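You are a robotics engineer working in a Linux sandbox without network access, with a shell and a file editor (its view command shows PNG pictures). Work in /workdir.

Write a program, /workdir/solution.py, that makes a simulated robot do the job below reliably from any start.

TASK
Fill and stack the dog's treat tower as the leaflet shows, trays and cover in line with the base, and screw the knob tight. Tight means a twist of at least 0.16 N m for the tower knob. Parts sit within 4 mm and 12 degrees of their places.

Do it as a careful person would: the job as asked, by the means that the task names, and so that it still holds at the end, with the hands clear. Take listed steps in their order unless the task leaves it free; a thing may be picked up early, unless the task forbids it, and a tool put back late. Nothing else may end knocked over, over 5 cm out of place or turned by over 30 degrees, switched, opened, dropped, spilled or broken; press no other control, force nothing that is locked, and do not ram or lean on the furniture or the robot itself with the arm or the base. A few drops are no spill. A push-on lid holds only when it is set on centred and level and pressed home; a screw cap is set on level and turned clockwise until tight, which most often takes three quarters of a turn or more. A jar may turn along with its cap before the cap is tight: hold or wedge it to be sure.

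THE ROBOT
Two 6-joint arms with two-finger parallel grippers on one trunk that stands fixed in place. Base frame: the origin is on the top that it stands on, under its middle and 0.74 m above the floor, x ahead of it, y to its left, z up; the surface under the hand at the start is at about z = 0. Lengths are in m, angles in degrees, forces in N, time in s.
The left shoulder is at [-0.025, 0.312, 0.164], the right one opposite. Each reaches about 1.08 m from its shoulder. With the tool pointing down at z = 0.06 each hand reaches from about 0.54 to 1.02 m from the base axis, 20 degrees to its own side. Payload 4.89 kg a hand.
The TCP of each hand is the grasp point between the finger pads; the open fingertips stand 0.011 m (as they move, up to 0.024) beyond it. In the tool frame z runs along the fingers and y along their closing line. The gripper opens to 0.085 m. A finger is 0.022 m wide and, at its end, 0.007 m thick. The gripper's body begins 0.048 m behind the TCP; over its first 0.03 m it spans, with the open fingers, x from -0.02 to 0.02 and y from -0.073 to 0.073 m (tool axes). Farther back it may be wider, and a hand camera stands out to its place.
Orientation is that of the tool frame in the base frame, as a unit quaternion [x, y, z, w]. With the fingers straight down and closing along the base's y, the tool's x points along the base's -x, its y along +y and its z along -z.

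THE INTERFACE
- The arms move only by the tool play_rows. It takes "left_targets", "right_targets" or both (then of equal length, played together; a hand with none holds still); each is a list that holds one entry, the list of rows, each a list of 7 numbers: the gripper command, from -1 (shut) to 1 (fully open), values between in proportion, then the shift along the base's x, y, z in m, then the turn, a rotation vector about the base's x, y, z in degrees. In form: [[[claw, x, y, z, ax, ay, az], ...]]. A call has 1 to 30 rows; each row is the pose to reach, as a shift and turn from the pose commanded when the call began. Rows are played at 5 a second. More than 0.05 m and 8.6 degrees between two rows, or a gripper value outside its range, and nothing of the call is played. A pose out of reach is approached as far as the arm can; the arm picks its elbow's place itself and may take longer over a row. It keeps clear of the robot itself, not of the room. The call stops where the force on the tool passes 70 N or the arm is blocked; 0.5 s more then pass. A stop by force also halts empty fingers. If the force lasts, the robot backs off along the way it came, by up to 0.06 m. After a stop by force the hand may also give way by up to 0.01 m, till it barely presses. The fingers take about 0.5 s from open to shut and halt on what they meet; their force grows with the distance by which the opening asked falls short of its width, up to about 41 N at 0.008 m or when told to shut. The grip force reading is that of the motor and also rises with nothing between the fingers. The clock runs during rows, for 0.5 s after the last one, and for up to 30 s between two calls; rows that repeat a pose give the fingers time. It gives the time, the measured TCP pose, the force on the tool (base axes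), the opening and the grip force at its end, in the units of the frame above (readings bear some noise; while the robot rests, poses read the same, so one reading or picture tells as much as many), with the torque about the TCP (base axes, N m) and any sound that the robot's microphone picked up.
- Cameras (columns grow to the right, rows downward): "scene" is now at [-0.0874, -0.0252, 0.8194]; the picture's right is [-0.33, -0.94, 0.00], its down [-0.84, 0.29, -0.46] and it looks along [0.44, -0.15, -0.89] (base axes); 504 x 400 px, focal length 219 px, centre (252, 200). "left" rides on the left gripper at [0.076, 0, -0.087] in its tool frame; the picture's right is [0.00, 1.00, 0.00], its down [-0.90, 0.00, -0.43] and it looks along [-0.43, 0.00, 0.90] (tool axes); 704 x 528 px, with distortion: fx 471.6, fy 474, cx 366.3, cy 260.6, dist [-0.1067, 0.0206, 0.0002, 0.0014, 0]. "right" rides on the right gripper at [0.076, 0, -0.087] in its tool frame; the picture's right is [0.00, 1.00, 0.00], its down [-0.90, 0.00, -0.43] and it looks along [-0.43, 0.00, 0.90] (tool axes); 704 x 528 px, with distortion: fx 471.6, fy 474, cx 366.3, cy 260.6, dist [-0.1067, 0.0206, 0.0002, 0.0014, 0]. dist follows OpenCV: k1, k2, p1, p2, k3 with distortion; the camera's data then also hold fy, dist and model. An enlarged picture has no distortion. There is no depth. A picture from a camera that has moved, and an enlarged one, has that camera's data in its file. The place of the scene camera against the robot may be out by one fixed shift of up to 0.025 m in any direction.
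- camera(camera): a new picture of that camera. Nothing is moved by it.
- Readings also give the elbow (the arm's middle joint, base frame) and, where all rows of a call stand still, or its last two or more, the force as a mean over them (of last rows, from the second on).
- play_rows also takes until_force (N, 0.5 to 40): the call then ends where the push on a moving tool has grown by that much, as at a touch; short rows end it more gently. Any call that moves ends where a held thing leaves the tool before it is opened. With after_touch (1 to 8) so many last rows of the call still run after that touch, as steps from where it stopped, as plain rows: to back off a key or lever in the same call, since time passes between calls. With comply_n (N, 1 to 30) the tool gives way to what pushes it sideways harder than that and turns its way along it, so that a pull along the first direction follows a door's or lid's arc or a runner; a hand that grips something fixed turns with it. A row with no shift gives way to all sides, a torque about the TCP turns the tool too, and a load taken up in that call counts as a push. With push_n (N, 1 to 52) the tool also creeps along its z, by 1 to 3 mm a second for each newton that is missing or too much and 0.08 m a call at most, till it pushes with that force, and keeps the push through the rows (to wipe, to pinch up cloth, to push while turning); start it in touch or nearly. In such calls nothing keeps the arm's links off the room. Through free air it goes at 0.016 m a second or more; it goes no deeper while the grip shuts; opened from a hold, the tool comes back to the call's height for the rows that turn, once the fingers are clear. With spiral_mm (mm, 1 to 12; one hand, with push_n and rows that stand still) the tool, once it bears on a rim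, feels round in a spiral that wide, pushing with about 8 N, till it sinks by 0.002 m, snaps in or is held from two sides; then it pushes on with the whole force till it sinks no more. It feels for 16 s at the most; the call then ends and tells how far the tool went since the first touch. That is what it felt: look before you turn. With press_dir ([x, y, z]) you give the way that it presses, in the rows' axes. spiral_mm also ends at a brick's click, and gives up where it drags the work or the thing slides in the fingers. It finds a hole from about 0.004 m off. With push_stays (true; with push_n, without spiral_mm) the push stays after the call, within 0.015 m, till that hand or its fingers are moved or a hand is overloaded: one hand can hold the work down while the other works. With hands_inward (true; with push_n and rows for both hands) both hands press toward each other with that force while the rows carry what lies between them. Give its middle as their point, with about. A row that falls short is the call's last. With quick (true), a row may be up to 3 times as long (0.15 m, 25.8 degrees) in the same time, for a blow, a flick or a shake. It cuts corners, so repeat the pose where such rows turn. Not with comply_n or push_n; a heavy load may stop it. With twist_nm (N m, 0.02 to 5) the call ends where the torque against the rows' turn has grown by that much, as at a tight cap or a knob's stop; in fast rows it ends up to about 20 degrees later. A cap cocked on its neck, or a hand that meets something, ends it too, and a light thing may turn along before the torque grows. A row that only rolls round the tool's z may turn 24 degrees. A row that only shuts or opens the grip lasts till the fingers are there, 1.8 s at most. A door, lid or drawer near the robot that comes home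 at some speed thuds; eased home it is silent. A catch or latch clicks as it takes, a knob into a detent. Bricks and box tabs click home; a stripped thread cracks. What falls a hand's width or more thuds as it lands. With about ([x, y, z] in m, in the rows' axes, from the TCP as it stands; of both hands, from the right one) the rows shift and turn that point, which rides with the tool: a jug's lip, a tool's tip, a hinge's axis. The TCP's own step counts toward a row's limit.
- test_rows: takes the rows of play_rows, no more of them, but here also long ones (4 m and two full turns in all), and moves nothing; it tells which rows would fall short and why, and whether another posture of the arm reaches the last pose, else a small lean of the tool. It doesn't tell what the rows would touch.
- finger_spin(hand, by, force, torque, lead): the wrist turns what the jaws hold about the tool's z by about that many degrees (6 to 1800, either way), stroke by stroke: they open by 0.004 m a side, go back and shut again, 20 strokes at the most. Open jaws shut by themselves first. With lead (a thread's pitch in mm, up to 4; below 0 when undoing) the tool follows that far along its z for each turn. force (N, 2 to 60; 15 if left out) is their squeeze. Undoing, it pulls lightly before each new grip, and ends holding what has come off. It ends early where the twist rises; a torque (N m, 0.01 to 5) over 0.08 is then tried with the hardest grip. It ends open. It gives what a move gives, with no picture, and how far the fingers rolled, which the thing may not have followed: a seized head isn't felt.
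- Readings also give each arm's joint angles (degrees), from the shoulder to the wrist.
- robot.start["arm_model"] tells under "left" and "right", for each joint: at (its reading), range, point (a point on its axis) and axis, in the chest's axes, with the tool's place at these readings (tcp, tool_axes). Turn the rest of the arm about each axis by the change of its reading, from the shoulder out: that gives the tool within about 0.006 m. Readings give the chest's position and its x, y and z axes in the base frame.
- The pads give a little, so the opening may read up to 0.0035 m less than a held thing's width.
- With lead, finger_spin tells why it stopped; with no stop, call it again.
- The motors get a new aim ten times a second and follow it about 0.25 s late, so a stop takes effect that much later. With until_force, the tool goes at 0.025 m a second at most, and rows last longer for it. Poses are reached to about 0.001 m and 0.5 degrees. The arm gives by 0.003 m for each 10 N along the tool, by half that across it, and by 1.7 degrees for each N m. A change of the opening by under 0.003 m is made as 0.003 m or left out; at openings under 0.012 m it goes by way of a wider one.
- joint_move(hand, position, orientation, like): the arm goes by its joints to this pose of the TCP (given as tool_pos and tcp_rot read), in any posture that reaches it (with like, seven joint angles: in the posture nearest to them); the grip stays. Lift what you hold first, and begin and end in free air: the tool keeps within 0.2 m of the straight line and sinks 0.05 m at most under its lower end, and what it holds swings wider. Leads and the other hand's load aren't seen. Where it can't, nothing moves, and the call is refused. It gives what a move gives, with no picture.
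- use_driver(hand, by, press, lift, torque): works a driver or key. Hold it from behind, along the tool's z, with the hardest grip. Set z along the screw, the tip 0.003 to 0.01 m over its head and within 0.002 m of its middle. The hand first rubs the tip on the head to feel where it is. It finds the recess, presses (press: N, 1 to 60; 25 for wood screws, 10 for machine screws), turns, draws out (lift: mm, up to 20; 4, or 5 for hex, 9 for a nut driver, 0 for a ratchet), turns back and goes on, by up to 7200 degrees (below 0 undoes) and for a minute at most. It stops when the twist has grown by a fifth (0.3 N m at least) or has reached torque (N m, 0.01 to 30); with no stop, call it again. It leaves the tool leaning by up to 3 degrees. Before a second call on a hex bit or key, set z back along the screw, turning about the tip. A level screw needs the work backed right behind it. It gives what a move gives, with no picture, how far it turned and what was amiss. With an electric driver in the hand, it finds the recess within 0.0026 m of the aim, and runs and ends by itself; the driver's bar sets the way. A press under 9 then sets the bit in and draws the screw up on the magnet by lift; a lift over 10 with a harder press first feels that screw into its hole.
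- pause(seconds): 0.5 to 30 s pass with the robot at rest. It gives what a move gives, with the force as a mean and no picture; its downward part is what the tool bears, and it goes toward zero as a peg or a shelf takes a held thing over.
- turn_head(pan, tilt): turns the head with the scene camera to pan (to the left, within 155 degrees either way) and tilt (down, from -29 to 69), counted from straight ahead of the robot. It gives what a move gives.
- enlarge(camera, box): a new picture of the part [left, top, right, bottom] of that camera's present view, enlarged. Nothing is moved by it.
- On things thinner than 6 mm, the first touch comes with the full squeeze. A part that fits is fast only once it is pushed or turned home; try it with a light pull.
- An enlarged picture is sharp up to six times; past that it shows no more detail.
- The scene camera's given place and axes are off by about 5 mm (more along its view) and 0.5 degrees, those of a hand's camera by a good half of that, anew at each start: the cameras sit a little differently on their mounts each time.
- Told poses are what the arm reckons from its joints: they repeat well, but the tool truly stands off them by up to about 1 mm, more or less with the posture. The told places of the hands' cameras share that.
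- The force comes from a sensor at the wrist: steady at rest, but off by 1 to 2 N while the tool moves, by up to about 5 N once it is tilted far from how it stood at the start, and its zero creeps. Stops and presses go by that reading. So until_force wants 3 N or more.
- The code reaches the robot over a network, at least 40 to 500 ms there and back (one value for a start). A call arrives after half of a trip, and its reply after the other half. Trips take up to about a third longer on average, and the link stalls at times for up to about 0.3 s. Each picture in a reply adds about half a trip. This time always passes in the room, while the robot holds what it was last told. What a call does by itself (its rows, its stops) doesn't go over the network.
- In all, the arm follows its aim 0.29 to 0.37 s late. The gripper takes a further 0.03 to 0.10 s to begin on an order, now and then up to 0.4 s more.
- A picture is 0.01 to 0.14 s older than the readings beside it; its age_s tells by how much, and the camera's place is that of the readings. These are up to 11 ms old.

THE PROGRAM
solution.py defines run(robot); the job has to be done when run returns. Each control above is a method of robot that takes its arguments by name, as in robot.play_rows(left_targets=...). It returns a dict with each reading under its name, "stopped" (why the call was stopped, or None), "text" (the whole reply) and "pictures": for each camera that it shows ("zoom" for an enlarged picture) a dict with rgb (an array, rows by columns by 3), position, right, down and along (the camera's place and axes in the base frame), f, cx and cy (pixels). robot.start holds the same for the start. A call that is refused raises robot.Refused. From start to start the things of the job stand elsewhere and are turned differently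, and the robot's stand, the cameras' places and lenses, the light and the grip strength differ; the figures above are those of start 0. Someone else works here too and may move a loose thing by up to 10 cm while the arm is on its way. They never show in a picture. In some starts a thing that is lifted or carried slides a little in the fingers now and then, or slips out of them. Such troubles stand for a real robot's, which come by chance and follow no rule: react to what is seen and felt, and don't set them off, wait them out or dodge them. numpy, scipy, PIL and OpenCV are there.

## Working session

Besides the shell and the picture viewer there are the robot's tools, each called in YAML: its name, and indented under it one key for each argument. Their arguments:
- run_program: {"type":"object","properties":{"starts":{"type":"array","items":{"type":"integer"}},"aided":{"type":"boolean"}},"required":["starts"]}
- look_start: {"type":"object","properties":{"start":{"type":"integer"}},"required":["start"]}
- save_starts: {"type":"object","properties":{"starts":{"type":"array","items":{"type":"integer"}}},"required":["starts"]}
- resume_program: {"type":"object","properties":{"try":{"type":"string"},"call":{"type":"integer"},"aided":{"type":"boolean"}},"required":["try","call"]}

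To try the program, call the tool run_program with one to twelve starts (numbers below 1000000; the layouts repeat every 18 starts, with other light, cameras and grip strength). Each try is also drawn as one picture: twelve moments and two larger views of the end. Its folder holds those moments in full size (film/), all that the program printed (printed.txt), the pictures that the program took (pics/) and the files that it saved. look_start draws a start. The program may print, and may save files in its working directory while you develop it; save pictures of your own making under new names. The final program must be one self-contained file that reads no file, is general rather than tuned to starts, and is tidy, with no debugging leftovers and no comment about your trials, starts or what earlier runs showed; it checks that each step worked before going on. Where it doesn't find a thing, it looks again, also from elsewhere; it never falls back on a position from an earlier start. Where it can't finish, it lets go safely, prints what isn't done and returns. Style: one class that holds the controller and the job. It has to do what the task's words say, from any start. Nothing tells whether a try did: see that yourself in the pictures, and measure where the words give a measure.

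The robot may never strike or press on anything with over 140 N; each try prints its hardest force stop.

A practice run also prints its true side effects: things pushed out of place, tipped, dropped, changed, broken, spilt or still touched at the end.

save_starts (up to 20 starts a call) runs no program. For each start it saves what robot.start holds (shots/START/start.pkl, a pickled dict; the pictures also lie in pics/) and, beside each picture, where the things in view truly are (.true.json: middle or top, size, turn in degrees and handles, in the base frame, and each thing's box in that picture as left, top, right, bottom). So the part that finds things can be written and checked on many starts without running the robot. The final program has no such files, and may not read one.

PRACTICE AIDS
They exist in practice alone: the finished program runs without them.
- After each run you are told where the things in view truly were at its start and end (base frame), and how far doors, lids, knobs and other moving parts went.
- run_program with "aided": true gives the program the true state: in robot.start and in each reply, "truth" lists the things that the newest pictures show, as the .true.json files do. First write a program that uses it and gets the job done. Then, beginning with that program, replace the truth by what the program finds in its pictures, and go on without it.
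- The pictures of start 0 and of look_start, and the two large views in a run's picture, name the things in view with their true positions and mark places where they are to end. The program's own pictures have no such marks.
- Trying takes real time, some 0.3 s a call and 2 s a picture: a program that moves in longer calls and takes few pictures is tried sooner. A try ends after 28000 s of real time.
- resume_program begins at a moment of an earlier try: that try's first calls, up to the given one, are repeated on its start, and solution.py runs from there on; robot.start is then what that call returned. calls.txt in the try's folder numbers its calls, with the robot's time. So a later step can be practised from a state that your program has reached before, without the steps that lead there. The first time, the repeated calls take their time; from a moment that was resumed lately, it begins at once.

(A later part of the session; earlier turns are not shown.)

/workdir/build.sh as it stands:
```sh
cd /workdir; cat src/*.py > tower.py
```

```bash
cd /workdir && cat src/4_find.py src/6_job.py
```

```text
    # ---------------------------------------------------------------- finding things

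    def map_room(self, view):
        """Finds the table's edges and the leaflet, in a picture that shows the whole table."""
        cell = 0.005
        xs, ys = np.arange(-0.3, 1.2, cell), np.arange(-1.2, 1.2, cell)
        plane = np.stack(np.broadcast_arrays(xs[:, None], ys, 0.0), -1)
        tone = self.sample(view.tone, self.project(view, plane))
        hue = tone - tone.mean(2, keepdims=True)
        usual = np.median(hue[(xs > 0.15) & (xs < 0.5)][:, np.abs(ys) < 0.3], (0, 1))
        bare = np.linalg.norm(hue - usual, axis=2) < 0.3 * np.linalg.norm(usual)
        bare &= self.in_sight(view, plane)
        for axis, (places, shares) in enumerate(((xs, bare[:, np.abs(ys) < 0.5].mean(1)),
                                                 (ys, bare[(xs > 0.25) & (xs < 0.7)].mean(0)))):
            total, middle = np.cumsum(shares - 0.25), np.searchsorted(places, (0.3, 0.0)[axis])
            self.table[:, axis] = places[total[:middle].argmin()], places[middle + total[middle:].argmax()]

        half = SIZE["leaflet"][0] / 2
        grid = np.stack(np.meshgrid(*[np.arange(-0.28, 0.281, cell)] * 2, indexing="ij"), -1)
        best = 0.5
        for yaw in range(-135, -44, 2):
            along, back = np.moveaxis(grid @ self.pose(yaw=yaw)[:2, :2], -1, 0)
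            card = (np.abs(along) < half) & (back > 0) & (back < 0.04)
            front = (np.abs(along) < half) & (back < 0) & (back > -0.03)
            sides = (np.abs(np.abs(along) - half - 0.035) < 0.025) & (back > 0) & (back < 0.04)
            stencil = (front / front.sum() + sides / sides.sum()) / 2 - card / card.sum()
            scores = cv2.filter2D(bare.astype(np.float32), -1, stencil)
            i, j = np.unravel_index(scores.argmax(), scores.shape)
            if scores[i, j] > best:
                best, self.leaflet = scores[i, j], self.pose(xs[i], ys[j], 0, yaw)

    def scene_tiles(self):
        """Enlarged pictures of the table, each with the middle of the square that it shows."""
        whole = self.look("scene")
        self.map_room(whole)
        tiles = []
        for x in np.arange(0.1, self.table[1, 0], 0.26):
            for y in np.linspace(self.table[0, 1] + 0.15, self.table[1, 1] - 0.15, 5):
                corners = self.project(whole, np.array([(x + i, y + j, 0) for i in (-0.19, 0.19) for j in (-0.21, 0.21)]))
                box = np.clip([corners.min(0), corners.max(0)], 0, whole.rgb.shape[1::-1]).astype(int)
                if np.all(box[1] - box[0] > 30):
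                    picture = self.robot.enlarge(camera="scene", box=box.ravel().tolist())["pictures"]["zoom"]
                    tiles.append((self.view(picture, "scene"), np.array([x, y, 0])))
        return tiles

    def gather(self, tiles, kinds, freedom=LYING):
        """The parts of these kinds that lie on the table in the pictures, each once and the surest first."""
        seen, parts = [], []
        for (view, centre), kind in product(tiles, kinds):
            blockers = self.fixed_boxes() + ([] if kind == "base" else self.tower_boxes())
            for part in self.search(view, kind, centre, 0.15, freedom, blockers):
                unlike = self.colours(view, part, blockers)
                name = min(unlike, key=unlike.get)
                if name[0] == kind and unlike[name] < 0.4:
                    part.colour = name[1]
                    seen.append(part)
        for part in sorted(seen, key=lambda part: -part.score * part.share**0.3):
            on_table = np.all((self.table[0] < part.pose[:2, 3]) & (part.pose[:2, 3] < self.table[1]))
            if on_table and not any(self.overlap(part, other) for other in parts):
                parts.append(part)
        return parts

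    def overlap(self, a, b):
        """Whether the middle of one part lies within the other."""
        return any(np.all(np.abs((np.linalg.inv(one.pose) @ two.pose)[:2, 3]) < np.array(SIZE[one.kind][:2]) * 0.45)
                   for one, two in ((a, b), (b, a)))

    def survey(self):
        """Finds the base and the loose parts with the scene camera."""
        self.park_both()
        tiles = self.scene_tiles()
        for base in self.gather(tiles, ["base"])[:1]:
            if self.distance("base", self.like(base, self.base), self.base) > 0.008:
                self.base = self.like(base, self.base)
        self.loose = []
        for part in self.gather(tiles, GRIP):
            mirage = any(self.apart(part.pose, other.pose) < 0.008 for other in self.among(self.absent, part))
            if not mirage and len(self.among(self.loose, part)) < len(self.among(self.todo, part)):
                self.loose.append(part)
            self.note("  loose", part.kind, part.colour, round(part.score, 2), round(part.share, 2), any(part is p for p in self.loose), part=(part.kind, part.pose))

    @staticmethod
    def among(things, like):
        """Those of the things that have the same kind and colour."""
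        return [thing for thing in things if (thing.kind, thing.colour) == (like.kind, like.colour)]

    def hover(self, hand, point):
        """The handiest pose from which a hand looks down on a point from over the post's height; or None."""
        now = self.to_polar(hand, self.tool(hand))
        tools = [self.pose(*point[:2], max(point[2] + 0.12, POST_TOP + 0.06), yaw) @ DOWN for yaw in range(0, 360, 30)]
        tools = [tool for tool in tools if self.clearance(hand, tool[None], FULL_OPENING, boxes=self.tower_boxes()) > 0.014]
        return min(tools, key=lambda tool: self.polar_length(now, self.to_polar(hand, tool)), default=None)

    def look_down(self, point):
        """A hand camera's picture of a point; or None if no hand gets over it."""
        for hand in (self.hand, self.other(self.hand)):
            tool = self.hover(hand, point)
            if tool is not None:
                self.use(hand)
                self.opening[hand] = FULL_OPENING
                self.travel(hand, tool)
                return self.look(hand)
        return None

    def sweep(self, kind, colour, near, freedom=LYING):
        """Searches the table with the hand cameras, outward from a pose. Returns the part's pose."""
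        xs, ys = (np.linspace(low + 0.1, high - 0.1, int((high - low) / 0.2) + 1) for low, high in self.table.T)
        for place in sorted([near] + [self.pose(x, y) for x, y in product(xs, ys)], key=lambda place: self.apart(place, near)):
            view = self.look_down([*place[:2, 3], 0.15])
            pose = view and self.spot(view, kind, colour, self.pose(*place[:2, 3]), 0.15, self.tower_boxes(), freedom)
            if pose is not None:
                return pose
        raise self.Trouble(f"the {colour} {kind} is nowhere in sight")

    def like(self, part, pose):
        """Of the poses in which a part looks the same, the one that is turned most like the given one."""
        turn = self.yaw(pose) - self.yaw(part.pose)
        return part.pose @ self.pose(yaw=turn - self.wrap(turn, SYMMETRY[part.kind]))

    def suits(self, view, part, colour, blockers=()):
        unlike = self.colours(view, part, blockers)
        return unlike[part.kind, colour] < min(0.35, *unlike.values()) + 0.2

    def spot(self, view, kind, colour, pose, radius, blockers=(), freedom=LYING):
        """The pose of the part of that kind and colour that lies nearest to a pose, and at its height; or None."""
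        parts = self.search(view, kind, pose[:3, 3], radius, freedom, blockers)
        near = self.fit(view, kind, pose, 0.003, freedom, blockers)
        if near is not None and near.score > FAIR_FIT:
            parts.append(near)
        best = max((part for part in parts if self.suits(view, part, colour, blockers)), default=None,
                   key=lambda part: part.score - 3 * self.distance(kind, self.like(part, pose), pose))
        return best and self.like(best, pose)

    def distance(self, kind, a, b):
        """How far a part's outline goes, at the most, from one pose to another."""
        points = self.outlines[kind].points
        return np.linalg.norm(self.apply(a, points) - self.apply(b, points), axis=1).max()

    def calibrate(self, hand):
        """Finds how a hand's camera sits on its mount, from pictures of the base from all round."""
        self.use(hand)
        facing = self.joints(hand, (self.raised(self.base, 0.2) @ DOWN)[None]).heading[0]
        stands = ((0.0, 0, 0.22), (0.0, 25, 0.21), (-0.09, -10, 0.12))
        sights = []
        for index, yaw in enumerate(np.linspace(-140, 140, 8)):
            back, lean, height = stands[index % 3]
            tool = self.pose(*self.base[:3, 3], facing + yaw) @ self.pose(x=back, pitch=lean) @ self.pose(z=height) @ DOWN
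            if self.clearance(hand, tool[None], FULL_OPENING, boxes=self.tower_boxes()) < 0.015:
                continue
            self.travel(hand, tool)
            view = self.look(hand)
            base = self.spot(view, "base", "grey", self.base, 0.12, self.tower_boxes()[2:], ROUGH)
            if base is None:
                continue
            if self.apart(base, self.base) > 0.02:
                raise self.Trouble("the base is not where it was seen")
            self.base = self.level(base)
            sights.append((view, self.match_edges(view, "base", base, 2.5, self.tower_boxes()[2:])))

        if len(sights) < 4:
            raise self.Trouble(f"the {hand} camera has too few pictures of the base")

        def errors(x):
            base = self.base @ self.nudge([x[6], x[7], 0, 0, 0, x[8]])
            return np.concatenate([self.edge_errors(view, edges, base, view.told @ self.nudge(x)) * edges.weights * edges.main
                                   for view, edges in sights] + [x[:3] / 0.002, x[3:6] / 0.0035])

        result = least_squares(errors, np.zeros(9), loss="soft_l1", f_scale=0.4, x_scale=0.001)
        self.note("calib", hand, len(sights), result.x[:3] * 1e3, np.degrees(result.x[3:6]), np.percentile(np.abs(result.fun), 80))
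        if np.percentile(np.abs(result.fun), 80) > 1.0:
            raise self.Trouble(f"the {hand} camera's pictures of the base don't agree")
        self.mount[hand] = self.nudge(result.x)
        self.base = self.base @ self.nudge([*result.x[6:8], 0, 0, 0, result.x[8]])

    def get_bearings(self):
        """Finds the base and the parts, and takes the error out of all three cameras."""
        self.park_both()
        self.base, self.scene_shift = None, np.zeros(3)
        tiles = self.scene_tiles()
        parts = self.gather(tiles, ("base", "tray", "cover"), ROUGH)
        height = np.median([part.pose[2, 3] for part in parts] or [0])
        eye = tiles[0][0].pose[:3, 3]
        places = [eye + (part.pose[:3, 3] - eye) * (eye[2] - height) / (eye[2] - part.pose[2, 3])
                  for part in parts if part.kind == "base"]
        guess = self.pose(*places[0][:2]) if places else self.pose(*self.table.mean(0))
        self.base = self.level(self.sweep("base", "grey", guess, ROUGH))
        for hand in (self.hand, self.other(self.hand)):
            self.calibrate(hand)
        measured = self.base
        self.scene_shift = measured[:3, 3] - places[0] if places else np.array([0, 0, -height])
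        self.note("scene", self.scene_shift * 1e3)
        self.survey()
        if self.base is not measured or np.linalg.norm(self.scene_shift) > 0.045:
            raise self.Trouble("the base has been moved")

    # ---------------------------------------------------------------- the job

    def steps(self):
        """The leaflet's steps, each with the part's place in the base's frame."""
        steps, z = [], SIZE["base"][2]

        def add(kind, colour, place, tray=None):
            steps.append(SimpleNamespace(kind=kind, colour=colour, place=place, found=place, tray=tray, failed=[]))
            return steps[-1]

        for tray_colour, treat_colour in LAYERS:
            tray = add("tray", tray_colour, self.pose(z=z))
            z += SIZE["tray"][2]
            for x in (-POCKET_X, POCKET_X):
                add("treat", treat_colour, self.pose(x, 0, z - POCKET_DEPTH), tray)
        for kind, colour in (("cover", "orange"), ("washer", "white"), ("knob", "red")):
            add(kind, colour, self.pose(z=z))
            z += SIZE[kind][2]
        return steps

    def find(self, step):
        """The loose parts for a step. If the scene camera shows none, the hand cameras search."""
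        near = step.failed[-1].source if step.failed else self.base
        return self.among(self.loose, step) or [
            SimpleNamespace(kind=step.kind, colour=step.colour, pose=self.sweep(step.kind, step.colour, near))]

    def placed(self, view, step):
        """The pose of a step's part, if the picture shows it on the post or in its pocket; else None."""
        place, blockers = self.base @ step.place, self.tower_boxes()[2:] + self.load_boxes()
        if step.kind == "knob":
            fits = [self.fit(view, "knob", place @ self.pose(z=z, yaw=yaw), 0.003, ON_POST)
                    for z, yaw in product((0, 0.004, 0.008, 0.012), (0, 15, 30))]
            best = max(filter(None, fits), key=lambda fit: fit.score, default=None)
            seen = best.pose if best and best.score > FAIR_FIT and self.suits(view, best, step.colour) else None
        else:
            seen = self.spot(view, step.kind, step.colour, self.base @ step.found, 0.01, blockers)
        if seen is None or self.apart(seen, place) > 0.008:
            return None
        step.found = np.linalg.inv(self.base) @ seen
        error = np.linalg.inv(place) @ seen
        self.note("placed", step.kind, error[:3, 3] * 1e3, self.yaw(error), part=(step.kind, seen))
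        return seen

    def in_line(self, step, seen):
        return step.kind == "treat" or abs(self.wrap(self.yaw(seen) - self.yaw(self.base), SYMMETRY[step.kind])) < 3

    def bring(self, step, parts):
        """Takes one of the parts to a step's place, and returns where it is seen then."""
        plan = self.choose(parts, self.base @ step.place, step.failed)
        step.failed.append(plan)
        self.take(plan)
        place = self.carry(plan)
        if step.kind == "knob":
            self.start_thread(place)
        elif step.kind == "treat":
            self.drop_in(place, step.tray)
        else:
            self.thread(place)
        self.let_go()
        seen = self.placed(self.look(self.hand), step)
        if seen is None or not (step.kind == "knob" or self.in_line(step, seen)):
            raise self.Trouble(f"the {step.colour} {step.kind} is not in its place")
        return seen

    def do(self, step, again):
        """Does one of the leaflet's steps. After a trouble, it first looks how things stand."""
        seen = None
        if again:
            if step.tray is None:
                self.survey()
            else:
                self.do(step.tray, again)
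            seen = self.placed(self.look_down((self.base @ step.place)[:3, 3]), step)
        if seen is None:
            seen = self.bring(step, self.find(step))
        elif step.kind != "knob" and not self.in_line(step, seen):
            seen = self.bring(step, [SimpleNamespace(kind=step.kind, colour=step.colour, pose=seen)])
        if step.kind == "knob":
            self.tighten(step, seen)

    def withdraw(self):
        """Sets down what the working hand holds, and lifts the hand away."""
        if self.holding():
            try:
                self.put_back()
            except self.Trouble:
                self.lower(self.hand, self.level(self.tool(self.hand) @ self.held.pose) @ np.linalg.inv(self.held.pose), 5)
        self.let_go()

    def persist(self, action):
        """Does an action, and tries it anew after a trouble."""
        for attempt in range(TRIES):
            try:
                return action(attempt > 0)
            except (self.Trouble, self.robot.Refused) as trouble:
                self.note("TROUBLE", trouble, self.width(self.hand) * 1e3, self.tool(self.hand)[:3, 3] * 1e3)
                self.look(self.hand)
                self.withdraw()
                if attempt == TRIES - 1:
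                    raise

    def note(self, *words, part=None):
        pass

    def build(self):
        while self.todo:
            step = self.todo[0]
            if step.kind in ("tray", "cover"):
                self.height = step.place[2, 3] + SIZE[step.kind][2]
            self.persist(lambda again: self.do(step, again))
            self.todo.pop(0)

    def run(self):
        self.state = self.robot.turn_head(pan=0, tilt=62)
        for hand in SIDE:
            self.slide(hand, self.raised(self.tool(hand), max(0.45 - self.tool(hand)[2, 3], 0)), 0.04)
            self.rest[hand] = self.tool(hand)
        try:
            self.persist(lambda again: self.get_bearings())
            self.build()
            self.persist(lambda again: self.park_both())
        except (self.Trouble, self.robot.Refused) as trouble:
            print(f"Stopped because {trouble}.")
        if self.todo:
            print("Not done:", ", ".join(f"{step.colour} {step.kind}" for step in self.todo))
        else:
            print("The tower is filled and stacked, and its knob is tight.")


def run(robot):
    TreatTower(robot).run()
```

```bash
cd /workdir && cat src/5_handle.py harness.py
```

```text
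    # ---------------------------------------------------------------- handling parts

    def grasp(self, kind, offset, lean):
        """The tool's pose in a part's frame, when it grips that far along the part and leans along it."""
        width, height, _ = GRIP[kind]
        corner = 0.011 * np.sin(np.radians(lean))
        tips = self.pose(x=offset - corner, z=max(height, 0.002 + abs(corner)), pitch=lean)
        return tips @ self.pose(z=np.interp(width, *FINGERTIP)) @ DOWN

    def rises(self, tool, heights):
        return np.array([self.raised(tool, height) for height in heights])

    def descent(self, place, load):
        """Tool poses on a load's way down to its place, from over the post."""
        drop = POCKET_DEPTH - GRIP["treat"][1] if load.kind == "treat" else 0
        return self.rises(place @ np.linalg.inv(load.pose), np.linspace(POST_TOP + 0.015 - place[2, 3], drop, 5))

    def room_at_post(self, hand, place, load):
        return self.clearance(hand, self.descent(place, load), GRIP[load.kind][0] + 0.01, boxes=self.tower_boxes()[2:])

    def plans(self, part, target, failed):
        """The ways to take a part to its place: by which hand, how gripped, and which way round."""
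        kind = part.kind
        width, _, offsets = GRIP[kind]
        turns = [self.pose(yaw=yaw) for yaw in range(0, 360, max(SYMMETRY[kind], 30))]
        leans = (0,) if kind == "knob" else (0, -8, -16, -24, -32, 8, 16, 24, 32)
        around = [self.part_box(other.kind, other.pose) for other in self.loose
                  if other is not part and self.apart(other.pose, part.pose) < 0.3]
        around += self.tower_boxes()[2 * (self.apart(part.pose, self.base) < 0.01):]
        plans = []
        for hand, offset, lean in product(SIDE, offsets, leans):
            grasp = self.grasp(kind, offset, lean)
            load = SimpleNamespace(kind=kind, pose=np.linalg.inv(grasp))
            takes, puts = [], []
            for place in (target @ turn for turn in turns):
                room = self.room_at_post(hand, place, load)
                if room > 0.004:
                    puts.append((100 * min(room, 0.016), place, self.to_polar(hand, self.descent(place, load)[0])))
            for turn, gap in product(turns if puts else (), (0.024, 0.014, 0.008)):
                tools = self.rises(part.pose @ turn @ grasp, (0, 0.025, 0.05))
                room = min(self.clearance(hand, tools, width + gap, boxes=around), self.clearance(hand, tools, width, load) + 0.01)
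                repeats = sum(plan.hand == hand and np.allclose(plan.source @ plan.grasp, tools[0], atol=0.3) for plan in failed)
                if room > 0:
                    takes.append((100 * min(room, 0.02) + 50 * gap - 0.5 * repeats, part.pose @ turn, self.to_polar(hand, tools[-1]), gap))
            for (ease, source, here, gap), (room, place, there) in product(takes, puts):
                merit = (ease + room - 0.02 * abs(lean) - 4 * abs(offset) - 2 * offset
                         - 0.3 * self.polar_length(here, there) - 0.2 * (hand != self.hand) - 0.5 * here[1])
                plans.append(SimpleNamespace(merit=merit, part=part, hand=hand, grasp=grasp, load=load, opening=width + gap,
                                             source=source, target=place, info=(hand, offset, lean, ease / 100 - gap / 2, room / 100)))
        return plans

    @staticmethod
    def lift(source):
        """How far a part goes straight up: a little from the table, and over the post from the tower."""
        return 0.045 if source[2, 3] < 0.01 else POST_TOP + 0.015 - source[2, 3]

    def choose(self, parts, target, failed):
        """The best plan for which there is a clear way from one of these like parts to the tower."""
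        plans = [plan for part in parts for plan in self.plans(part, target, failed)]
        for plan in sorted(plans, key=lambda plan: -plan.merit)[:12]:
            lifted = self.raised(plan.source, self.lift(plan.source)) @ plan.grasp
            if self.route(plan.hand, lifted, self.descent(plan.target, plan.load)[0], plan.opening, plan.load):
                self.note("plan", plan.part.colour, plan.part.kind, plan.info)
                return plan
        raise self.Trouble(f"no hand can take the {parts[0].colour} {parts[0].kind} to its place")

    def approach(self, tool, heights):
        """Goes to the first of these heights over a tool pose at which there is room, or else to the last."""
        for goal in self.rises(tool, heights):
            if self.clearance(self.hand, goal[None], self.span(self.hand), self.held, self.tower_boxes()) > 0.012:
                break
        self.travel(self.hand, goal)

    def take(self, plan):
        """Looks at a part from ever nearer, and grips it."""
        hand, part, kind = plan.hand, plan.part, plan.part.kind
        width, tips, _ = GRIP[kind]
        self.use(hand)
        self.opening[hand] = plan.opening
        self.approach(plan.source @ plan.grasp, (0.11, 0.08, 0.05))
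        pose = plan.source
        for height in (SIZE[kind][2] - tips + 0.012, 0, None):
            seen = self.spot(self.look(hand), kind, part.colour, pose, 0.03, self.tower_boxes()[2:])
            if seen is None:
                self.absent.append(part)
            if seen is None or self.distance(kind, seen, pose) > (0.015 if height else 0.003):
                raise self.Trouble(f"the {part.colour} {kind} is not where it was seen")
            self.note("seen", (np.linalg.inv(pose) @ seen)[:3, 3] * 1e3, self.yaw(np.linalg.inv(pose) @ seen), part=(kind, seen))
            pose = seen
            if height:
                self.slide(hand, self.raised(pose @ plan.grasp, height))
            elif height == 0 and self.lower(hand, pose @ plan.grasp, 6, 0.002) > 0.002:
                raise self.Trouble(f"the fingers met something at the {part.colour} {kind}")
        closed = self.grip(hand, 0.0)
        self.note("grip", closed * 1e3, self.state[f"{hand}_gripper_force"])
        if not -0.005 < closed - width < 0.004:
            raise self.Trouble(f"the fingers missed the {part.colour} {kind}")
        self.held = SimpleNamespace(kind=kind, colour=part.colour, pose=plan.load.pose, source=pose, width=closed)
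        self.loose = [other for other in self.loose if other is not part]

    def holding(self):
        return self.held is not None and self.width(self.hand) > self.held.width - 0.004

    def check_hold(self, view):
        """Measures how the held part sits in the fingers."""
        held, tool = self.held, self.tool(self.hand)
        pose, pads = tool @ held.pose, tool @ self.pose(z=0.015)
        best, score = None, 0.35
        for pitches, xs in (((0, -5, 5), (0,)), ((0, -7, 7, -15, 15, -25, 25), (0, -0.005, 0.005, -0.01, 0.01))):
            for pitch, x, z in product(pitches, xs, (0, -0.005, 0.005)):
                guess = pads @ self.pose(pitch=pitch) @ np.linalg.inv(pads) @ pose @ self.pose(x=x, z=z)
                fit = self.fit(view, held.kind, guess, 0.003, IN_HAND)
                merit = fit.score - 0.1 * any((pitch, x, z)) - 10 * abs(x) - 4 * abs(z) - 0.002 * abs(pitch) if fit else 0
                if merit > score:
                    best, score = fit, merit
            if score > 0.62:
                break
        if not self.holding() or best is None:
            raise self.Trouble(f"the {held.colour} {held.kind} has slipped")
        before, now = (self.project(view, self.apply(where, best.edges.points)) for where in (pose, best.pose))
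        moved = np.linalg.norm(now - before, axis=1).mean()
        change = np.linalg.inv(pose) @ best.pose
        self.note("hold", round(score, 2), len(pitches), round(moved, 1), change[:3, 3] * 1e3, Rotation.from_matrix(change[:3, :3]).as_rotvec(degrees=True), part=(held.kind, best.pose))
        if moved > 6:
            held.pose = np.linalg.inv(tool) @ best.pose

    def load_boxes(self):
        return [self.part_box(self.held.kind, self.tool(self.hand) @ self.held.pose)] if self.held else []

    def sight_base(self, view, over):
        """Goes to where, near a pose over the tower, the camera sees most of the base, and measures the base."""
        hand, outline = self.hand, self.outlines["base"]

        def merit(tool):
            if self.clearance(hand, tool[None], self.width(hand), self.held, self.tower_boxes()) < 0.012:
                return -1
            relative = self.tool(hand) @ np.linalg.inv(tool)
            blockers = [(relative @ middle, half) for middle, half in self.tower_boxes()[1:]] + self.load_boxes()
            seen = self.in_sight(view, self.apply(relative @ self.base, outline.points), blockers)
            return seen[outline.facing < 0].mean() + seen[outline.facing == 0].mean() - self.apart(tool, over)

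        shifts = product(np.arange(-0.15, 0.16, 0.05), repeat=2)
        self.travel(hand, max((self.pose(x, y, 0.01) @ over for x, y in shifts), key=merit))
        view = self.look(hand)
        base = self.spot(view, "base", "grey", self.base, 0.03, self.tower_boxes()[1:] + self.load_boxes())
        if base is None or self.apart(base, self.base) > 0.02:
            raise self.Trouble("the tower is not where it was seen")
        self.note("base", (np.linalg.inv(self.base) @ base)[:3, 3] * 1e3, self.yaw(np.linalg.inv(self.base) @ base), part=("base", base))
        self.base = self.level(base)

    def carry(self, plan):
        """Lifts the held part and brings it over its place. Returns the place, as newly measured."""
        hand, held, place = self.hand, self.held, np.linalg.inv(self.base) @ plan.target
        if self.slide(hand, self.raised(self.tool(hand), self.lift(held.source)), 0.012):
            raise self.Trouble(f"the {held.colour} {held.kind} didn't come up")
        view = self.look(hand)
        self.check_hold(view)
        self.sight_base(view, self.descent(self.base @ place, held)[0])
        place = self.base @ place
        self.travel(hand, self.descent(place, held)[0])
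        return place

    def line_up(self, place, height):
        """Holds the part at a height over its place, however it sits in the fingers by now. Returns the picture."""
        hand, held = self.hand, self.held
        for _ in range(3):
            before = held.pose
            if self.room_at_post(hand, place, held) < 0.002 or self.slide(hand, self.raised(place, height) @ np.linalg.inv(held.pose)):
                raise self.Trouble(f"the {held.colour} {held.kind} has turned in the fingers")
            view = self.look(hand)
            self.check_hold(view)
            if held.pose is before:
                break
        return view

    def let_go(self):
        """Opens the fingers and lifts them straight up; at the tower, over the post's height."""
        hand = self.hand
        self.grip(hand, min(self.width(hand) + 0.014, FULL_OPENING))
        self.held = None
        tool = self.tool(hand)
        clear = POST_TOP + 0.07 if self.base is not None and self.apart(tool, self.base) < 0.16 else 0.09
        if tool[2, 3] < clear:
            self.slide(hand, self.raised(tool, clear - tool[2, 3]))

    def put_back(self):
        """Sets the held part down where it was taken."""
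        hand, held = self.hand, self.held
        tool = held.source @ np.linalg.inv(held.pose)
        if self.apart(self.tool(hand), tool) > 0.03:
            self.slide(hand, self.raised(self.tool(hand), max(POST_TOP + 0.02 - (self.tool(hand) @ held.pose)[2, 3], 0)), 0.01)
            self.approach(tool, (POST_TOP + 0.02, 0.11, 0.05))
        self.lower(hand, self.raised(tool, -0.002), 5)

    def thread(self, place):
        """Lowers the held part over the post and on to the stack.

        Where the part lands on the post's sloping shoulder, the hand gives way toward the middle and tries further on."""
        hand, held = self.hand, self.held
        self.line_up(place, POST_TOP + 0.008 - place[2, 3])
        drop = POST_SHOULDER - 0.008 - place[2, 3]
        aim = self.raised(place, drop) @ np.linalg.inv(held.pose)
        for angle in 2.4 * np.arange(10):
            left = self.lower(hand, aim, 6, 0.01)
            if left < 0.002 or left > 0.013:
                break
            given = self.tool(hand)[:2, 3] - aim[:2, 3]
            aim = self.pose(*1.5 * given + 0.0006 * np.array([np.cos(angle), np.sin(angle)])) @ aim
            self.slide(hand, self.raised(aim, left + 0.003))
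        seat = self.raised(self.tool(hand), aim[2, 3] - drop - 0.002 - self.tool(hand)[2, 3])
        if left >= 0.002 or not 0.0008 < self.lower(hand, seat, 8, 0.006) < 0.0045:
            raise self.Trouble(f"the {held.colour} {held.kind} didn't seat on the stack")

    def drop_in(self, place, tray):
        """Lowers the held treat into its pocket, as far as the fingers go."""
        hand, held = self.hand, self.held
        pocket = np.linalg.inv(self.base @ tray.place) @ place
        seen = self.placed(self.line_up(place, POCKET_DEPTH + 0.012), tray)
        if seen is None or not self.in_line(tray, seen):
            raise self.Trouble(f"the {tray.colour} tray is not as it was put")
        grasp = np.linalg.inv(held.pose)
        tool = seen @ pocket @ self.pose(x=np.copysign(DROP_SHIFT, -self.apply(grasp, [(0, 0, 0.024)])[0, 0])) @ grasp
        tips = self.apply(tool, [(x, 0, np.interp(held.width, *FINGERTIP)) for x in (-0.011, 0.011)])
        tool = self.raised(tool, max(self.height + 0.001 - tips[:, 2].min(), 0))
        self.slide(hand, self.raised(tool, self.tool(hand)[2, 3] - tool[2, 3]))
        if self.lower(hand, tool, 4, 0.003) > 0.003:
            raise self.Trouble(f"the {held.colour} treat didn't go into its pocket")

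    def spin(self, by):
        """Runs the knob down its thread, lightly. Returns whether it has met resistance."""
        self.state = self.robot.finger_spin(hand=self.hand, by=by, force=20, torque=0.08, lead=THREAD_PITCH_MM)
        self.note("spin", self.state["stopped"], self.state["fingers rolled"], self.tool(self.hand)[:3, 3] * 1e3)
        return bool(self.state["stopped"])

    def twist(self):
        """Turns the knob on in small steps with the hardest grip. Returns the greatest torque that it took.

        The turn is kept so short that the tower stays in line even if it should turn along."""
        hand, torques = self.hand, []
        slack = self.state[f"{hand}_ft_torque"][2]
        self.grip(hand, 0.0)
        start = self.tool(hand)
        for angle in range(2, KNOB_TWIST + 1, 2):
            self.play(hand, [start @ self.pose(yaw=angle)] * 2)
            torques.append(self.state[f"{hand}_ft_torque"][2] - slack)
            if torques[-1] > KNOB_STOP:
                break
        self.note("twist", np.array(torques) * 100)
        return max(torques)

    def start_thread(self, place):
        """Sets the held knob on the post's tip and gives it its first turn."""
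        self.line_up(place, POST_TOP + 0.008 - place[2, 3])
        if self.lower(self.hand, self.raised(place, 0.007) @ np.linalg.inv(self.held.pose), 4, 0.012) > 0.007:
            raise self.Trouble("the knob didn't take the thread")
        self.held = None
        self.spin(540)

    def reach_knob(self, seen):
        """Puts the open fingers round the knob on the post, where the wrist has room to twist."""
        hand = self.hand
        self.opening[hand] = GRIP["knob"][0] + 0.02

        def ease(tool):
            ends = np.array([tool, tool @ self.pose(yaw=KNOB_TWIST)])
            return min(self.clearance(hand, ends, self.opening[hand]), 0.02) - 1e-5 * abs(self.joints(hand, ends).roll[0])

        tool = max((seen @ self.pose(yaw=yaw) @ self.grasp("knob", 0, 0) for yaw in range(0, 360, 45)), key=ease)
        self.approach(tool, (0.045,))
        if self.lower(hand, tool, 6, 0.002) > 0.002:
            raise self.Trouble("the fingers met something at the knob")

    def tighten(self, step, seen):
        """Screws the knob down on to the washer, and then tight."""
        met, torque = False, 0.0
        for _ in range(8):
            self.reach_knob(seen)
            if met and seen[2, 3] < step.place[2, 3] + 0.006:
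                met, torque = False, self.twist()
            else:
                met = self.spin(900)
            self.let_go()
            seen = self.placed(self.look(self.hand), step)
            if seen is None:
                raise self.Trouble("the knob is not on the post")
            if torque > TIGHT:
                return
        raise self.Trouble("the knob is not screwed down tight")

import sys,os,time,pickle,traceback; sys.path.insert(0,'/workdir')
from tower import *
np.set_printoptions(precision=1,suppress=True,linewidth=200)
class Spy:
    def __init__(s,r): s._r=r; s.start=r.start; s.Refused=r.Refused; s.n=0; s.t=0; s.truth=None; s.shots=[]
    def __getattr__(s,name):
        f=getattr(s._r,name)
        def g(**k):
            r=f(**k); s.n+=1; s.t=r.get('time_s',s.t)
            if r.get('truth') and r.get('pictures') and 'zoom' not in r['pictures']: s.truth=r['truth']
            return r
        return g
class Dev(TreatTower):
    def note(self,*w,part=None):
        w=['%.2f'%x if isinstance(x,float) else str(tuple(round(float(y),3) if not isinstance(y,str) else y for y in x)) if isinstance(x,tuple) else str(x) for x in w]
        if part and self.robot.truth:
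            k,P=part; c=self.apply(P,[(0,0,SIZE[k][2]/2 if k!='base' else 0.0765)])[0]
            ts=[t for t in self.robot.truth if k in t['name']]
            if ts:
                t=min(ts,key=lambda t:np.linalg.norm(c-t['centre']))
                w.append('| err %s %.1f'%((c-t['centre'])*1e3,self.wrap(self.yaw(P)-t['yaw'],SYMMETRY[k])))
        with open('log.txt','a') as f: f.write('%d %.0fs c%.0f '%(self.robot.n,self.robot.t,time.process_time())+' '.join(w)+'\n')
    def look(self,camera):
        v=super().look(camera)
        self.robot.shots.append(dict(n=self.robot.n,camera=camera,pose=v.pose,told=v.told,fingers=v.fingers,matrix=v.matrix,dist=v.dist,base=self.base,height=self.height,
            held=None if self.held is None else dict(vars(self.held)),tool=self.tool(camera) if camera in SIDE else None,truth=self.robot.truth))
        return v
    def snap(self,tag):
        import copy
        self.saves=getattr(self,'saves',{}); self.saves[self.robot.n]=copy.deepcopy({k:v for k,v in vars(self).items() if k not in('robot','state','outlines','saves')})
        self.note('SNAP',tag)
    def do(self,step,again):
        if not again: self.snap(step.colour+' '+step.kind)
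        return super().do(step,again)
    def resumed(self): self.build(); self.park_both()
    def dump(self):
        keep={k:v for k,v in vars(self).items() if k not in('robot','state','outlines','saves')}
        pickle.dump(dict(shots=self.robot.shots,me=keep,saves=getattr(self,'saves',None)),open('dev.pkl','wb'))
def run(robot):
    T=Dev(Spy(robot))
    try:
        if robot.start['time_s']>1:
            import glob
            r,n=open('/workdir/resume.txt').read().split()[:2]
            D=pickle.load(open(f'/workdir/runs/{r}/dev.pkl','rb'))
            T.robot.n=int(n); vars(T).update(D['saves'][int(n)]); T.resumed()
        else: T.run()
    except Exception: 
        T.note(traceback.format_exc()); print(traceback.format_exc().splitlines()[-1])
    T.dump()
```

```bash
cd /workdir && cat ed.py lg.sh k1.py k2.py rv.py p1.py p2.py sh1.py exp2.py; ls runs | tail -20; nproc; free -g
```

```text
import re
def sub(f,a,b):
    s=open(f).read(); assert s.count(a)==1,(f,a,s.count(a)); open(f,'w').write(s.replace(a,b))
def subdef(f,name,new):
    s=open(f).read(); m=re.search(r'    def %s\(self.*?(?=\n\n    def |\n\n    @static|\n\n\ndef |\n\n    # ---|\n*\Z)'%name,s,re.S); assert m,name
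    open(f,'w').write(s[:m.start()]+new.strip('\n')+s[m.end():])
for d in /workdir/runs/$1*; do echo "== $d"; grep -E "${2:-TROUBLE|calib|scene|Error|Trouble}" $d/log.txt | cut -c1-${3:-170}; tail -1 $d/log.txt | cut -c1-120; done
from rv import *
import sys
np.set_printoptions(precision=1,suppress=True,linewidth=200)
ims=[];lab=[]
for a in sys.argv[1:]:
    run,n=a.split(':'); T,S=load(run); s=[s for s in S if s['n']==int(n)][0]; v=view(T,s); T.held=None
    bl=T.tower_boxes()[2:]; P=T.raised(T.base,T.height-0.012)
    c=T.fit(v,'cover',P,0.003,LYING,bl); ps=[c] if c else []
    t=[t for t in s['truth'] if 'knob' in t['name']][0]
    k=T.fit(v,'knob',T.pose(*T.base[:2,3],t['centre'][2]-0.014,t['yaw']),0.002,ON_POST)
    print(a,'cover',c and (round(c.score,2),round(c.share,2)),T.spot(v,'cover','orange',P,0.01,bl) is not None,'knob',k and (round(k.score,2),round(k.share,2),k.pose[2,3]*1e3),t['centre'][2]-0.014)
    ims.append(draw(T,v,ps+([k] if k else []))); lab.append(a)
mont(ims,'/workdir/pics/a.png',3,480,lab)
from rv import *
import sys
np.set_printoptions(precision=1,suppress=True,linewidth=200)
E=[];N=[]
for run in sum([sorted(d[5:] for d in glob.glob(f'runs/{r}*')) for r in sys.argv[1:]],[]):
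    T,S=load(run); T.held=None; step=T.steps()[-1]
    for s in S:
        if s['camera']=='scene' or s['base'] is None or s['height']<0.125 or T.apart(s['tool'],s['base'])>0.07 or s['held'] or s['tool'][2,3]>0.25: continue
        v=view(T,s); t=[t for t in s['truth'] if 'knob' in t['name'] and t['centre'][2]>0.1]
        p=T.placed(v,step)
        if not t: N.append(p is None); continue
        t=t[0]
        if p is None: print(run,s['n'],'missed'); continue
        E.append([*(p[:3,3]+[0,0,0.014]-t['centre'])*1e3,T.wrap(T.yaw(p)-t['yaw'],45)])
print(len(E),np.percentile(E,[0,5,50,95,100],axis=0),'absent ok',sum(N),len(N))
from vt import *
import glob,json
from mont import mont
def load(run):
    d=sorted(glob.glob(f'/workdir/runs/{run}*'))[0]; D=pickle.load(open(d+'/dev.pkl','rb'))
    T=mk(0); vars(T).update(D['me'])
    F=[f for f in sorted(glob.glob(d+'/pics/*.png'),key=lambda f:int(f.split('/')[-1].split('_')[0])) if 'zoom' not in f and '/000_' not in f]
    J=[(f,np.array(json.load(open(f[:-3]+'json'))['position'])) for f in F]
    i=0
    for s in D['shots']:
        while np.linalg.norm(J[i][1]-s['told'][:3,3])>2e-4 or s['camera'] not in J[i][0]: i+=1
        s['file']=J[i][0]; i=min(i+1,len(J)-1)
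    return T,D['shots']
def view(T,s):
    rgb=cv2.imread(s['file'])[...,::-1].copy(); m=s['matrix']; t=s['told']
    v=T.view(dict(rgb=rgb,right=t[:3,0],down=t[:3,1],along=t[:3,2],position=t[:3,3],f=m[0,0],fy=m[1,1],cx=m[0,2],cy=m[1,2],dist=s['dist']),'scene')
    v.pose=s['pose']; v.fingers=s['fingers']; T.base=s['base']; T.height=s['height']
    return v
def crop(T,v,p,k=4,w=130,h=100):
    u,c=T.project(v,T.apply(p.pose,[(0,0,SIZE[p.kind][2]/2)]))[0].astype(int); im=draw(T,v,[p],k)
    return im[max(0,k*(c-h)):k*(c+h),max(0,k*(u-w)):k*(u+w)]
from vt import *
from truth import truth
import sys
for s in map(int,sys.argv[1:]):
    T=mk(s); TR=truth(s)
    for h in SIDE: T.rest[h]=T.park_pose(h)
    T.loose=[]
    for t in TR:
        k=kind_of(t['name']); P=T.pose(*t['centre'][:2],0,t['yaw'])
        if k=='base': T.base=P
        elif k=='leaflet': T.leaflet=P@T.pose(y=-0.075)
        elif k: T.loose.append(SimpleNamespace(kind=k,colour={'washer':'white','knob':'red'}.get(k,t['name'].split()[0]),pose=P))
    out=[]; t0=time.time()
    if T.base is None: print(s,'no base'); continue
    for st in T.steps():
        if st.kind in('tray','cover'): T.height=st.place[2,3]+SIZE[st.kind][2]
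        try: part=T.among(T.loose,st)[0]
        except IndexError: out.append('?'); part=None
        if part:
            try:
                p=T.choose(T.among(T.loose,st),T.base@st.place,[]); part=p.part; T.hand=p.hand; i=p.info
                out.append(f"{i[0][0]}{i[1]*1e3:.0f}/{i[2]}:{i[3]*1e3:.0f},{i[4]*1e3:.0f}")
            except T.Trouble as e: out.append(f'FAIL {part.colour} {part.kind} {part.pose[:2,3]} {len(T.plans(part,T.base@st.place,[]))}')
            T.loose=[q for q in T.loose if q is not part]
    print(s,' '.join(out),'%.0fs'%(time.time()-t0))
from vt import *
from truth import truth
import sys
np.set_printoptions(precision=0,suppress=True,linewidth=200)
T=mk(0)
for h in SIDE: T.rest[h]=T.park_pose(h)
def best(kind,P,offs,widths,leans,turns):
  for hand in SIDE:
    R=[]
    for (off,w),lean,turn in product(zip(offs,widths),leans,turns):
        g=T.grasp(kind,off,lean); tools=T.rises(P@T.pose(yaw=turn)@g,(0,0.025,0.05))
        c=T.clearance(hand,tools,w+0.014,floor=-0.003); R.append((c,off,lean,turn,T.gaps*1e3 if c>-1 else None))
        if c>-1: R[-1]=(np.delete(T.gaps,3).min() if T.gaps[3]>0 else -1,)+R[-1][1:]
    R.sort(key=lambda r:-r[0])
    for r in R[:6]: print(kind,hand,'%.1f'%(r[0]*1e3),*r[1:])
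best('tray',T.pose(0.196,-0.453,0,-97),(0,-0.054,0.054,-0.085,0.085),(0.045,0.045,0.045,0.058,0.058),range(-48,49,8),(0,180))
best('washer',T.pose(0.14,0.332),(0,),(0.038,),range(-48,49,8),range(0,360,15))
import pickle
X=pickle.load(open('runs/011_start5/tests.pkl','rb')); out=[]
for t in X:
    c=[]
    T.hand=t['hand']; T.clearance(t['hand'],t['tools'],0.045); 
    if T.clearance(t['hand'],t['tools'],0.045)>-1: out.append((T.gaps.min(),T.gaps.argmin(),'short' in t['text']))
out=np.array(out)
for k in np.unique(out[:,1]):
    o=out[out[:,1]==k]; print(int(k),[(lo,int(o[(o[:,0]*1e3>=lo)&(o[:,0]*1e3<lo+4),2].sum()),int(((o[:,0]*1e3>=lo)&(o[:,0]*1e3<lo+4)).sum())) for lo in range(-24,24,4)])
import sys
from rv import *
run=sys.argv[1]; T,S=load(run); ims=[];lab=[]
for n in map(int,sys.argv[2:]):
    s=[s for s in S if s['n']==n][0]; v=view(T,s)
    ps=[SimpleNamespace(kind='base',pose=s['base'])] if s['base'] is not None else []
    im=v.rgb.copy()
    if s['held']:
        h=s['held']; ps.append(SimpleNamespace(kind=h['kind'],pose=s['tool']@h['pose']))
        if s['truth']:
            c=ps[-1].pose[:3,3]; ts=[t for t in s['truth'] if h['kind'] in t['name']]
            if ts: t=min(ts,key=lambda t:np.linalg.norm(c-t['centre'])); print(n,t['name'],t['centre'],t['yaw'],'tilt',t['tilt'],t['foot_top_z'])
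    for p in ps:
        P=T.apply(p.pose,T.outlines[p.kind].points[T.outlines[p.kind].facing<=0]); 
        for u in T.project(v,P)[T.in_sight(v,P)]: cv2.circle(im,tuple(int(round(x)) for x in u),1,(0,255,0),-1)
    ims.append(im); lab.append(str(n))
cols=2 if len(ims)<=4 else 3
mont(ims,'/workdir/pics/a.png',cols,1400//cols,lab)
import sys; sys.path.insert(0,'/workdir')
import harness
from harness import *
def resumed(T):
    R=T.robot; step=T.todo[0]; T.height=step.place[2,3]+SIZE[step.kind][2]
    plan=T.choose(T.find(step),T.base@step.place,[]); T.take(plan); place=T.carry(plan); h=T.hand; held=T.held
    T.line_up(place,POST_TOP+0.008-place[2,3])
    def tool(dx,dy,z): return T.raised(place@T.pose(dx,dy),z-place[2,3])@np.linalg.inv(held.pose)
    def tru():
        T.look(h); return [(t['name'][-9:],t['centre'],t['tilt']) for t in R.truth if any(k in t['name'] for k in('base','blue'))]
    T.note('start',tru())
    for mode in ({},{'comply_n':2},):
      for dx,dy in ((0,0),(1.5,0),(-1.5,0),(0,1.5),(0,-1.5),(3,0),(-3,0),(0,3),(0,-3)):
        T.slide(h,tool(dx/1e3,dy/1e3,0.142))
        goal=tool(dx/1e3,dy/1e3,0.124); a=T.tool(h)
        try: st=T.play(h,T.line(a,goal,np.linspace(0,1,19)[1:]),until_force=5,**mode)
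        except R.Refused as e: T.note('refused',e); break
        d=np.linalg.inv(place)@T.tool(h)@held.pose
        T.note(mode,dx,dy,(st or '')[:18],'at',d[:2,3]*1e3,'z %.1f'%((d[2,3]+place[2,3])*1e3),Rotation.from_matrix(d[:3,:3]).as_rotvec(degrees=True),T.state[h+'_contact_force'],T.state[h+'_ft_torque'],tru())
        T.slide(h,T.raised(T.tool(h),0.142-d[2,3]-place[2,3]),0.004)
harness.Dev.resumed=resumed
021_start10
021_start12
021_start2
021_start3
021_start4
021_start6
021_start8
022_start3
023_start1
023_start13
023_start14
023_start15
023_start16
023_start17
023_start18
023_start2
023_start23
023_start27
023_start30
023_start4
2
               total        used        free      shared  buff/cache   available
Mem:               3           0           3           0           0           3
Swap:              0           0           0
```

```bash
cd /workdir && ./build.sh; python k1.py 023_start16:444 023_start16:460; grep -n -B3 -A12 "spin" runs/023_start16/log.txt | tail -40 | cut -c1-200
```

```text
023_start16:444 cover (np.float64(0.66), np.float64(0.88)) True knob (np.float64(0.23), np.float64(1.0), np.float64(140.96781301189122)) 0.13899999999999998
023_start16:460 cover (np.float64(0.76), np.float64(0.93)) True knob (np.float64(0.24), np.float64(1.0), np.float64(139.50388543320454)) 0.13899999999999998
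230-395 920s c115 base [ 0.   0.2 -0. ] 0.04 | err [ 0.3 -0.3 -0.5] -0.3
231-398 924s c115 hold 0.73 3 2.00 [-0.3  0.3  0.4] [-0.1  1.  -0. ] | err [-1.1  0.2  1. ] 0.6
232-399 928s c115 lower stopped in row 10  [-1.6 -0.4  5.2] [-4.0, 1.1, 1.0]
233:400 971s c115 spin None 540.00 [209.1  35.1 177.4]
234-403 975s c115 placed knob [ 0.4 -0.6  9.1] 90.87 | err [-0.1  0.2  0.1] 0.6
235-405 983s c115 lower  [-0.1  0.1 -0.3] [-0.9, 0.2, 0.8]
236:406 1049s c115 spin None 900.00 [208.1  34.8 173.5]
237-409 1053s c115 placed knob [ 0.8 -0.8  4.1] 90.20 | err [-0.2 -0.3 -0.9] -0.1
238-411 1059s c115 lower  [ 0.5  0.3 -0.2] [-1.0, 0.2, 0.0]
239:412 1113s c115 spin the twist at the wrist rose to the torque asked for 643.00 [207.3  35.4 168.4]
240-415 1117s c116 TROUBLE the knob is not on the post 76.00 [207.4  35.3 222.9]
241-438 1175s c145 placed knob [-1.5  0.8  3.4] 112.72 | err [ 0.8 -1.7  2.4] -0.2
242-440 1183s c145 lower  [ 0.5  0.4 -0.1] [-0.6, -0.1, 0.7]
243:441 1195s c145 spin the twist at the wrist rose to the torque asked for 0.00 [208.3  34.7 171.6]
244-444 1199s c145 placed knob [-2.7  0.6  1.3] 111.86 | err [ 0.3 -0.6  0.3] -0.0
245-446 1206s c145 lower  [ 0.2  0.  -0.7] [-0.8, -0.7, 0.2]
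246-457 1223s c145 twist [17. 18. 21. 25. 27. 29. 28. 29. 32. 71.]
247-460 1228s c146 placed knob [-2.6  0.8  1. ] 94.37 | err [ 0.6  0.3 -0. ] 1.5bash: ./build.sh: Permission denied
```

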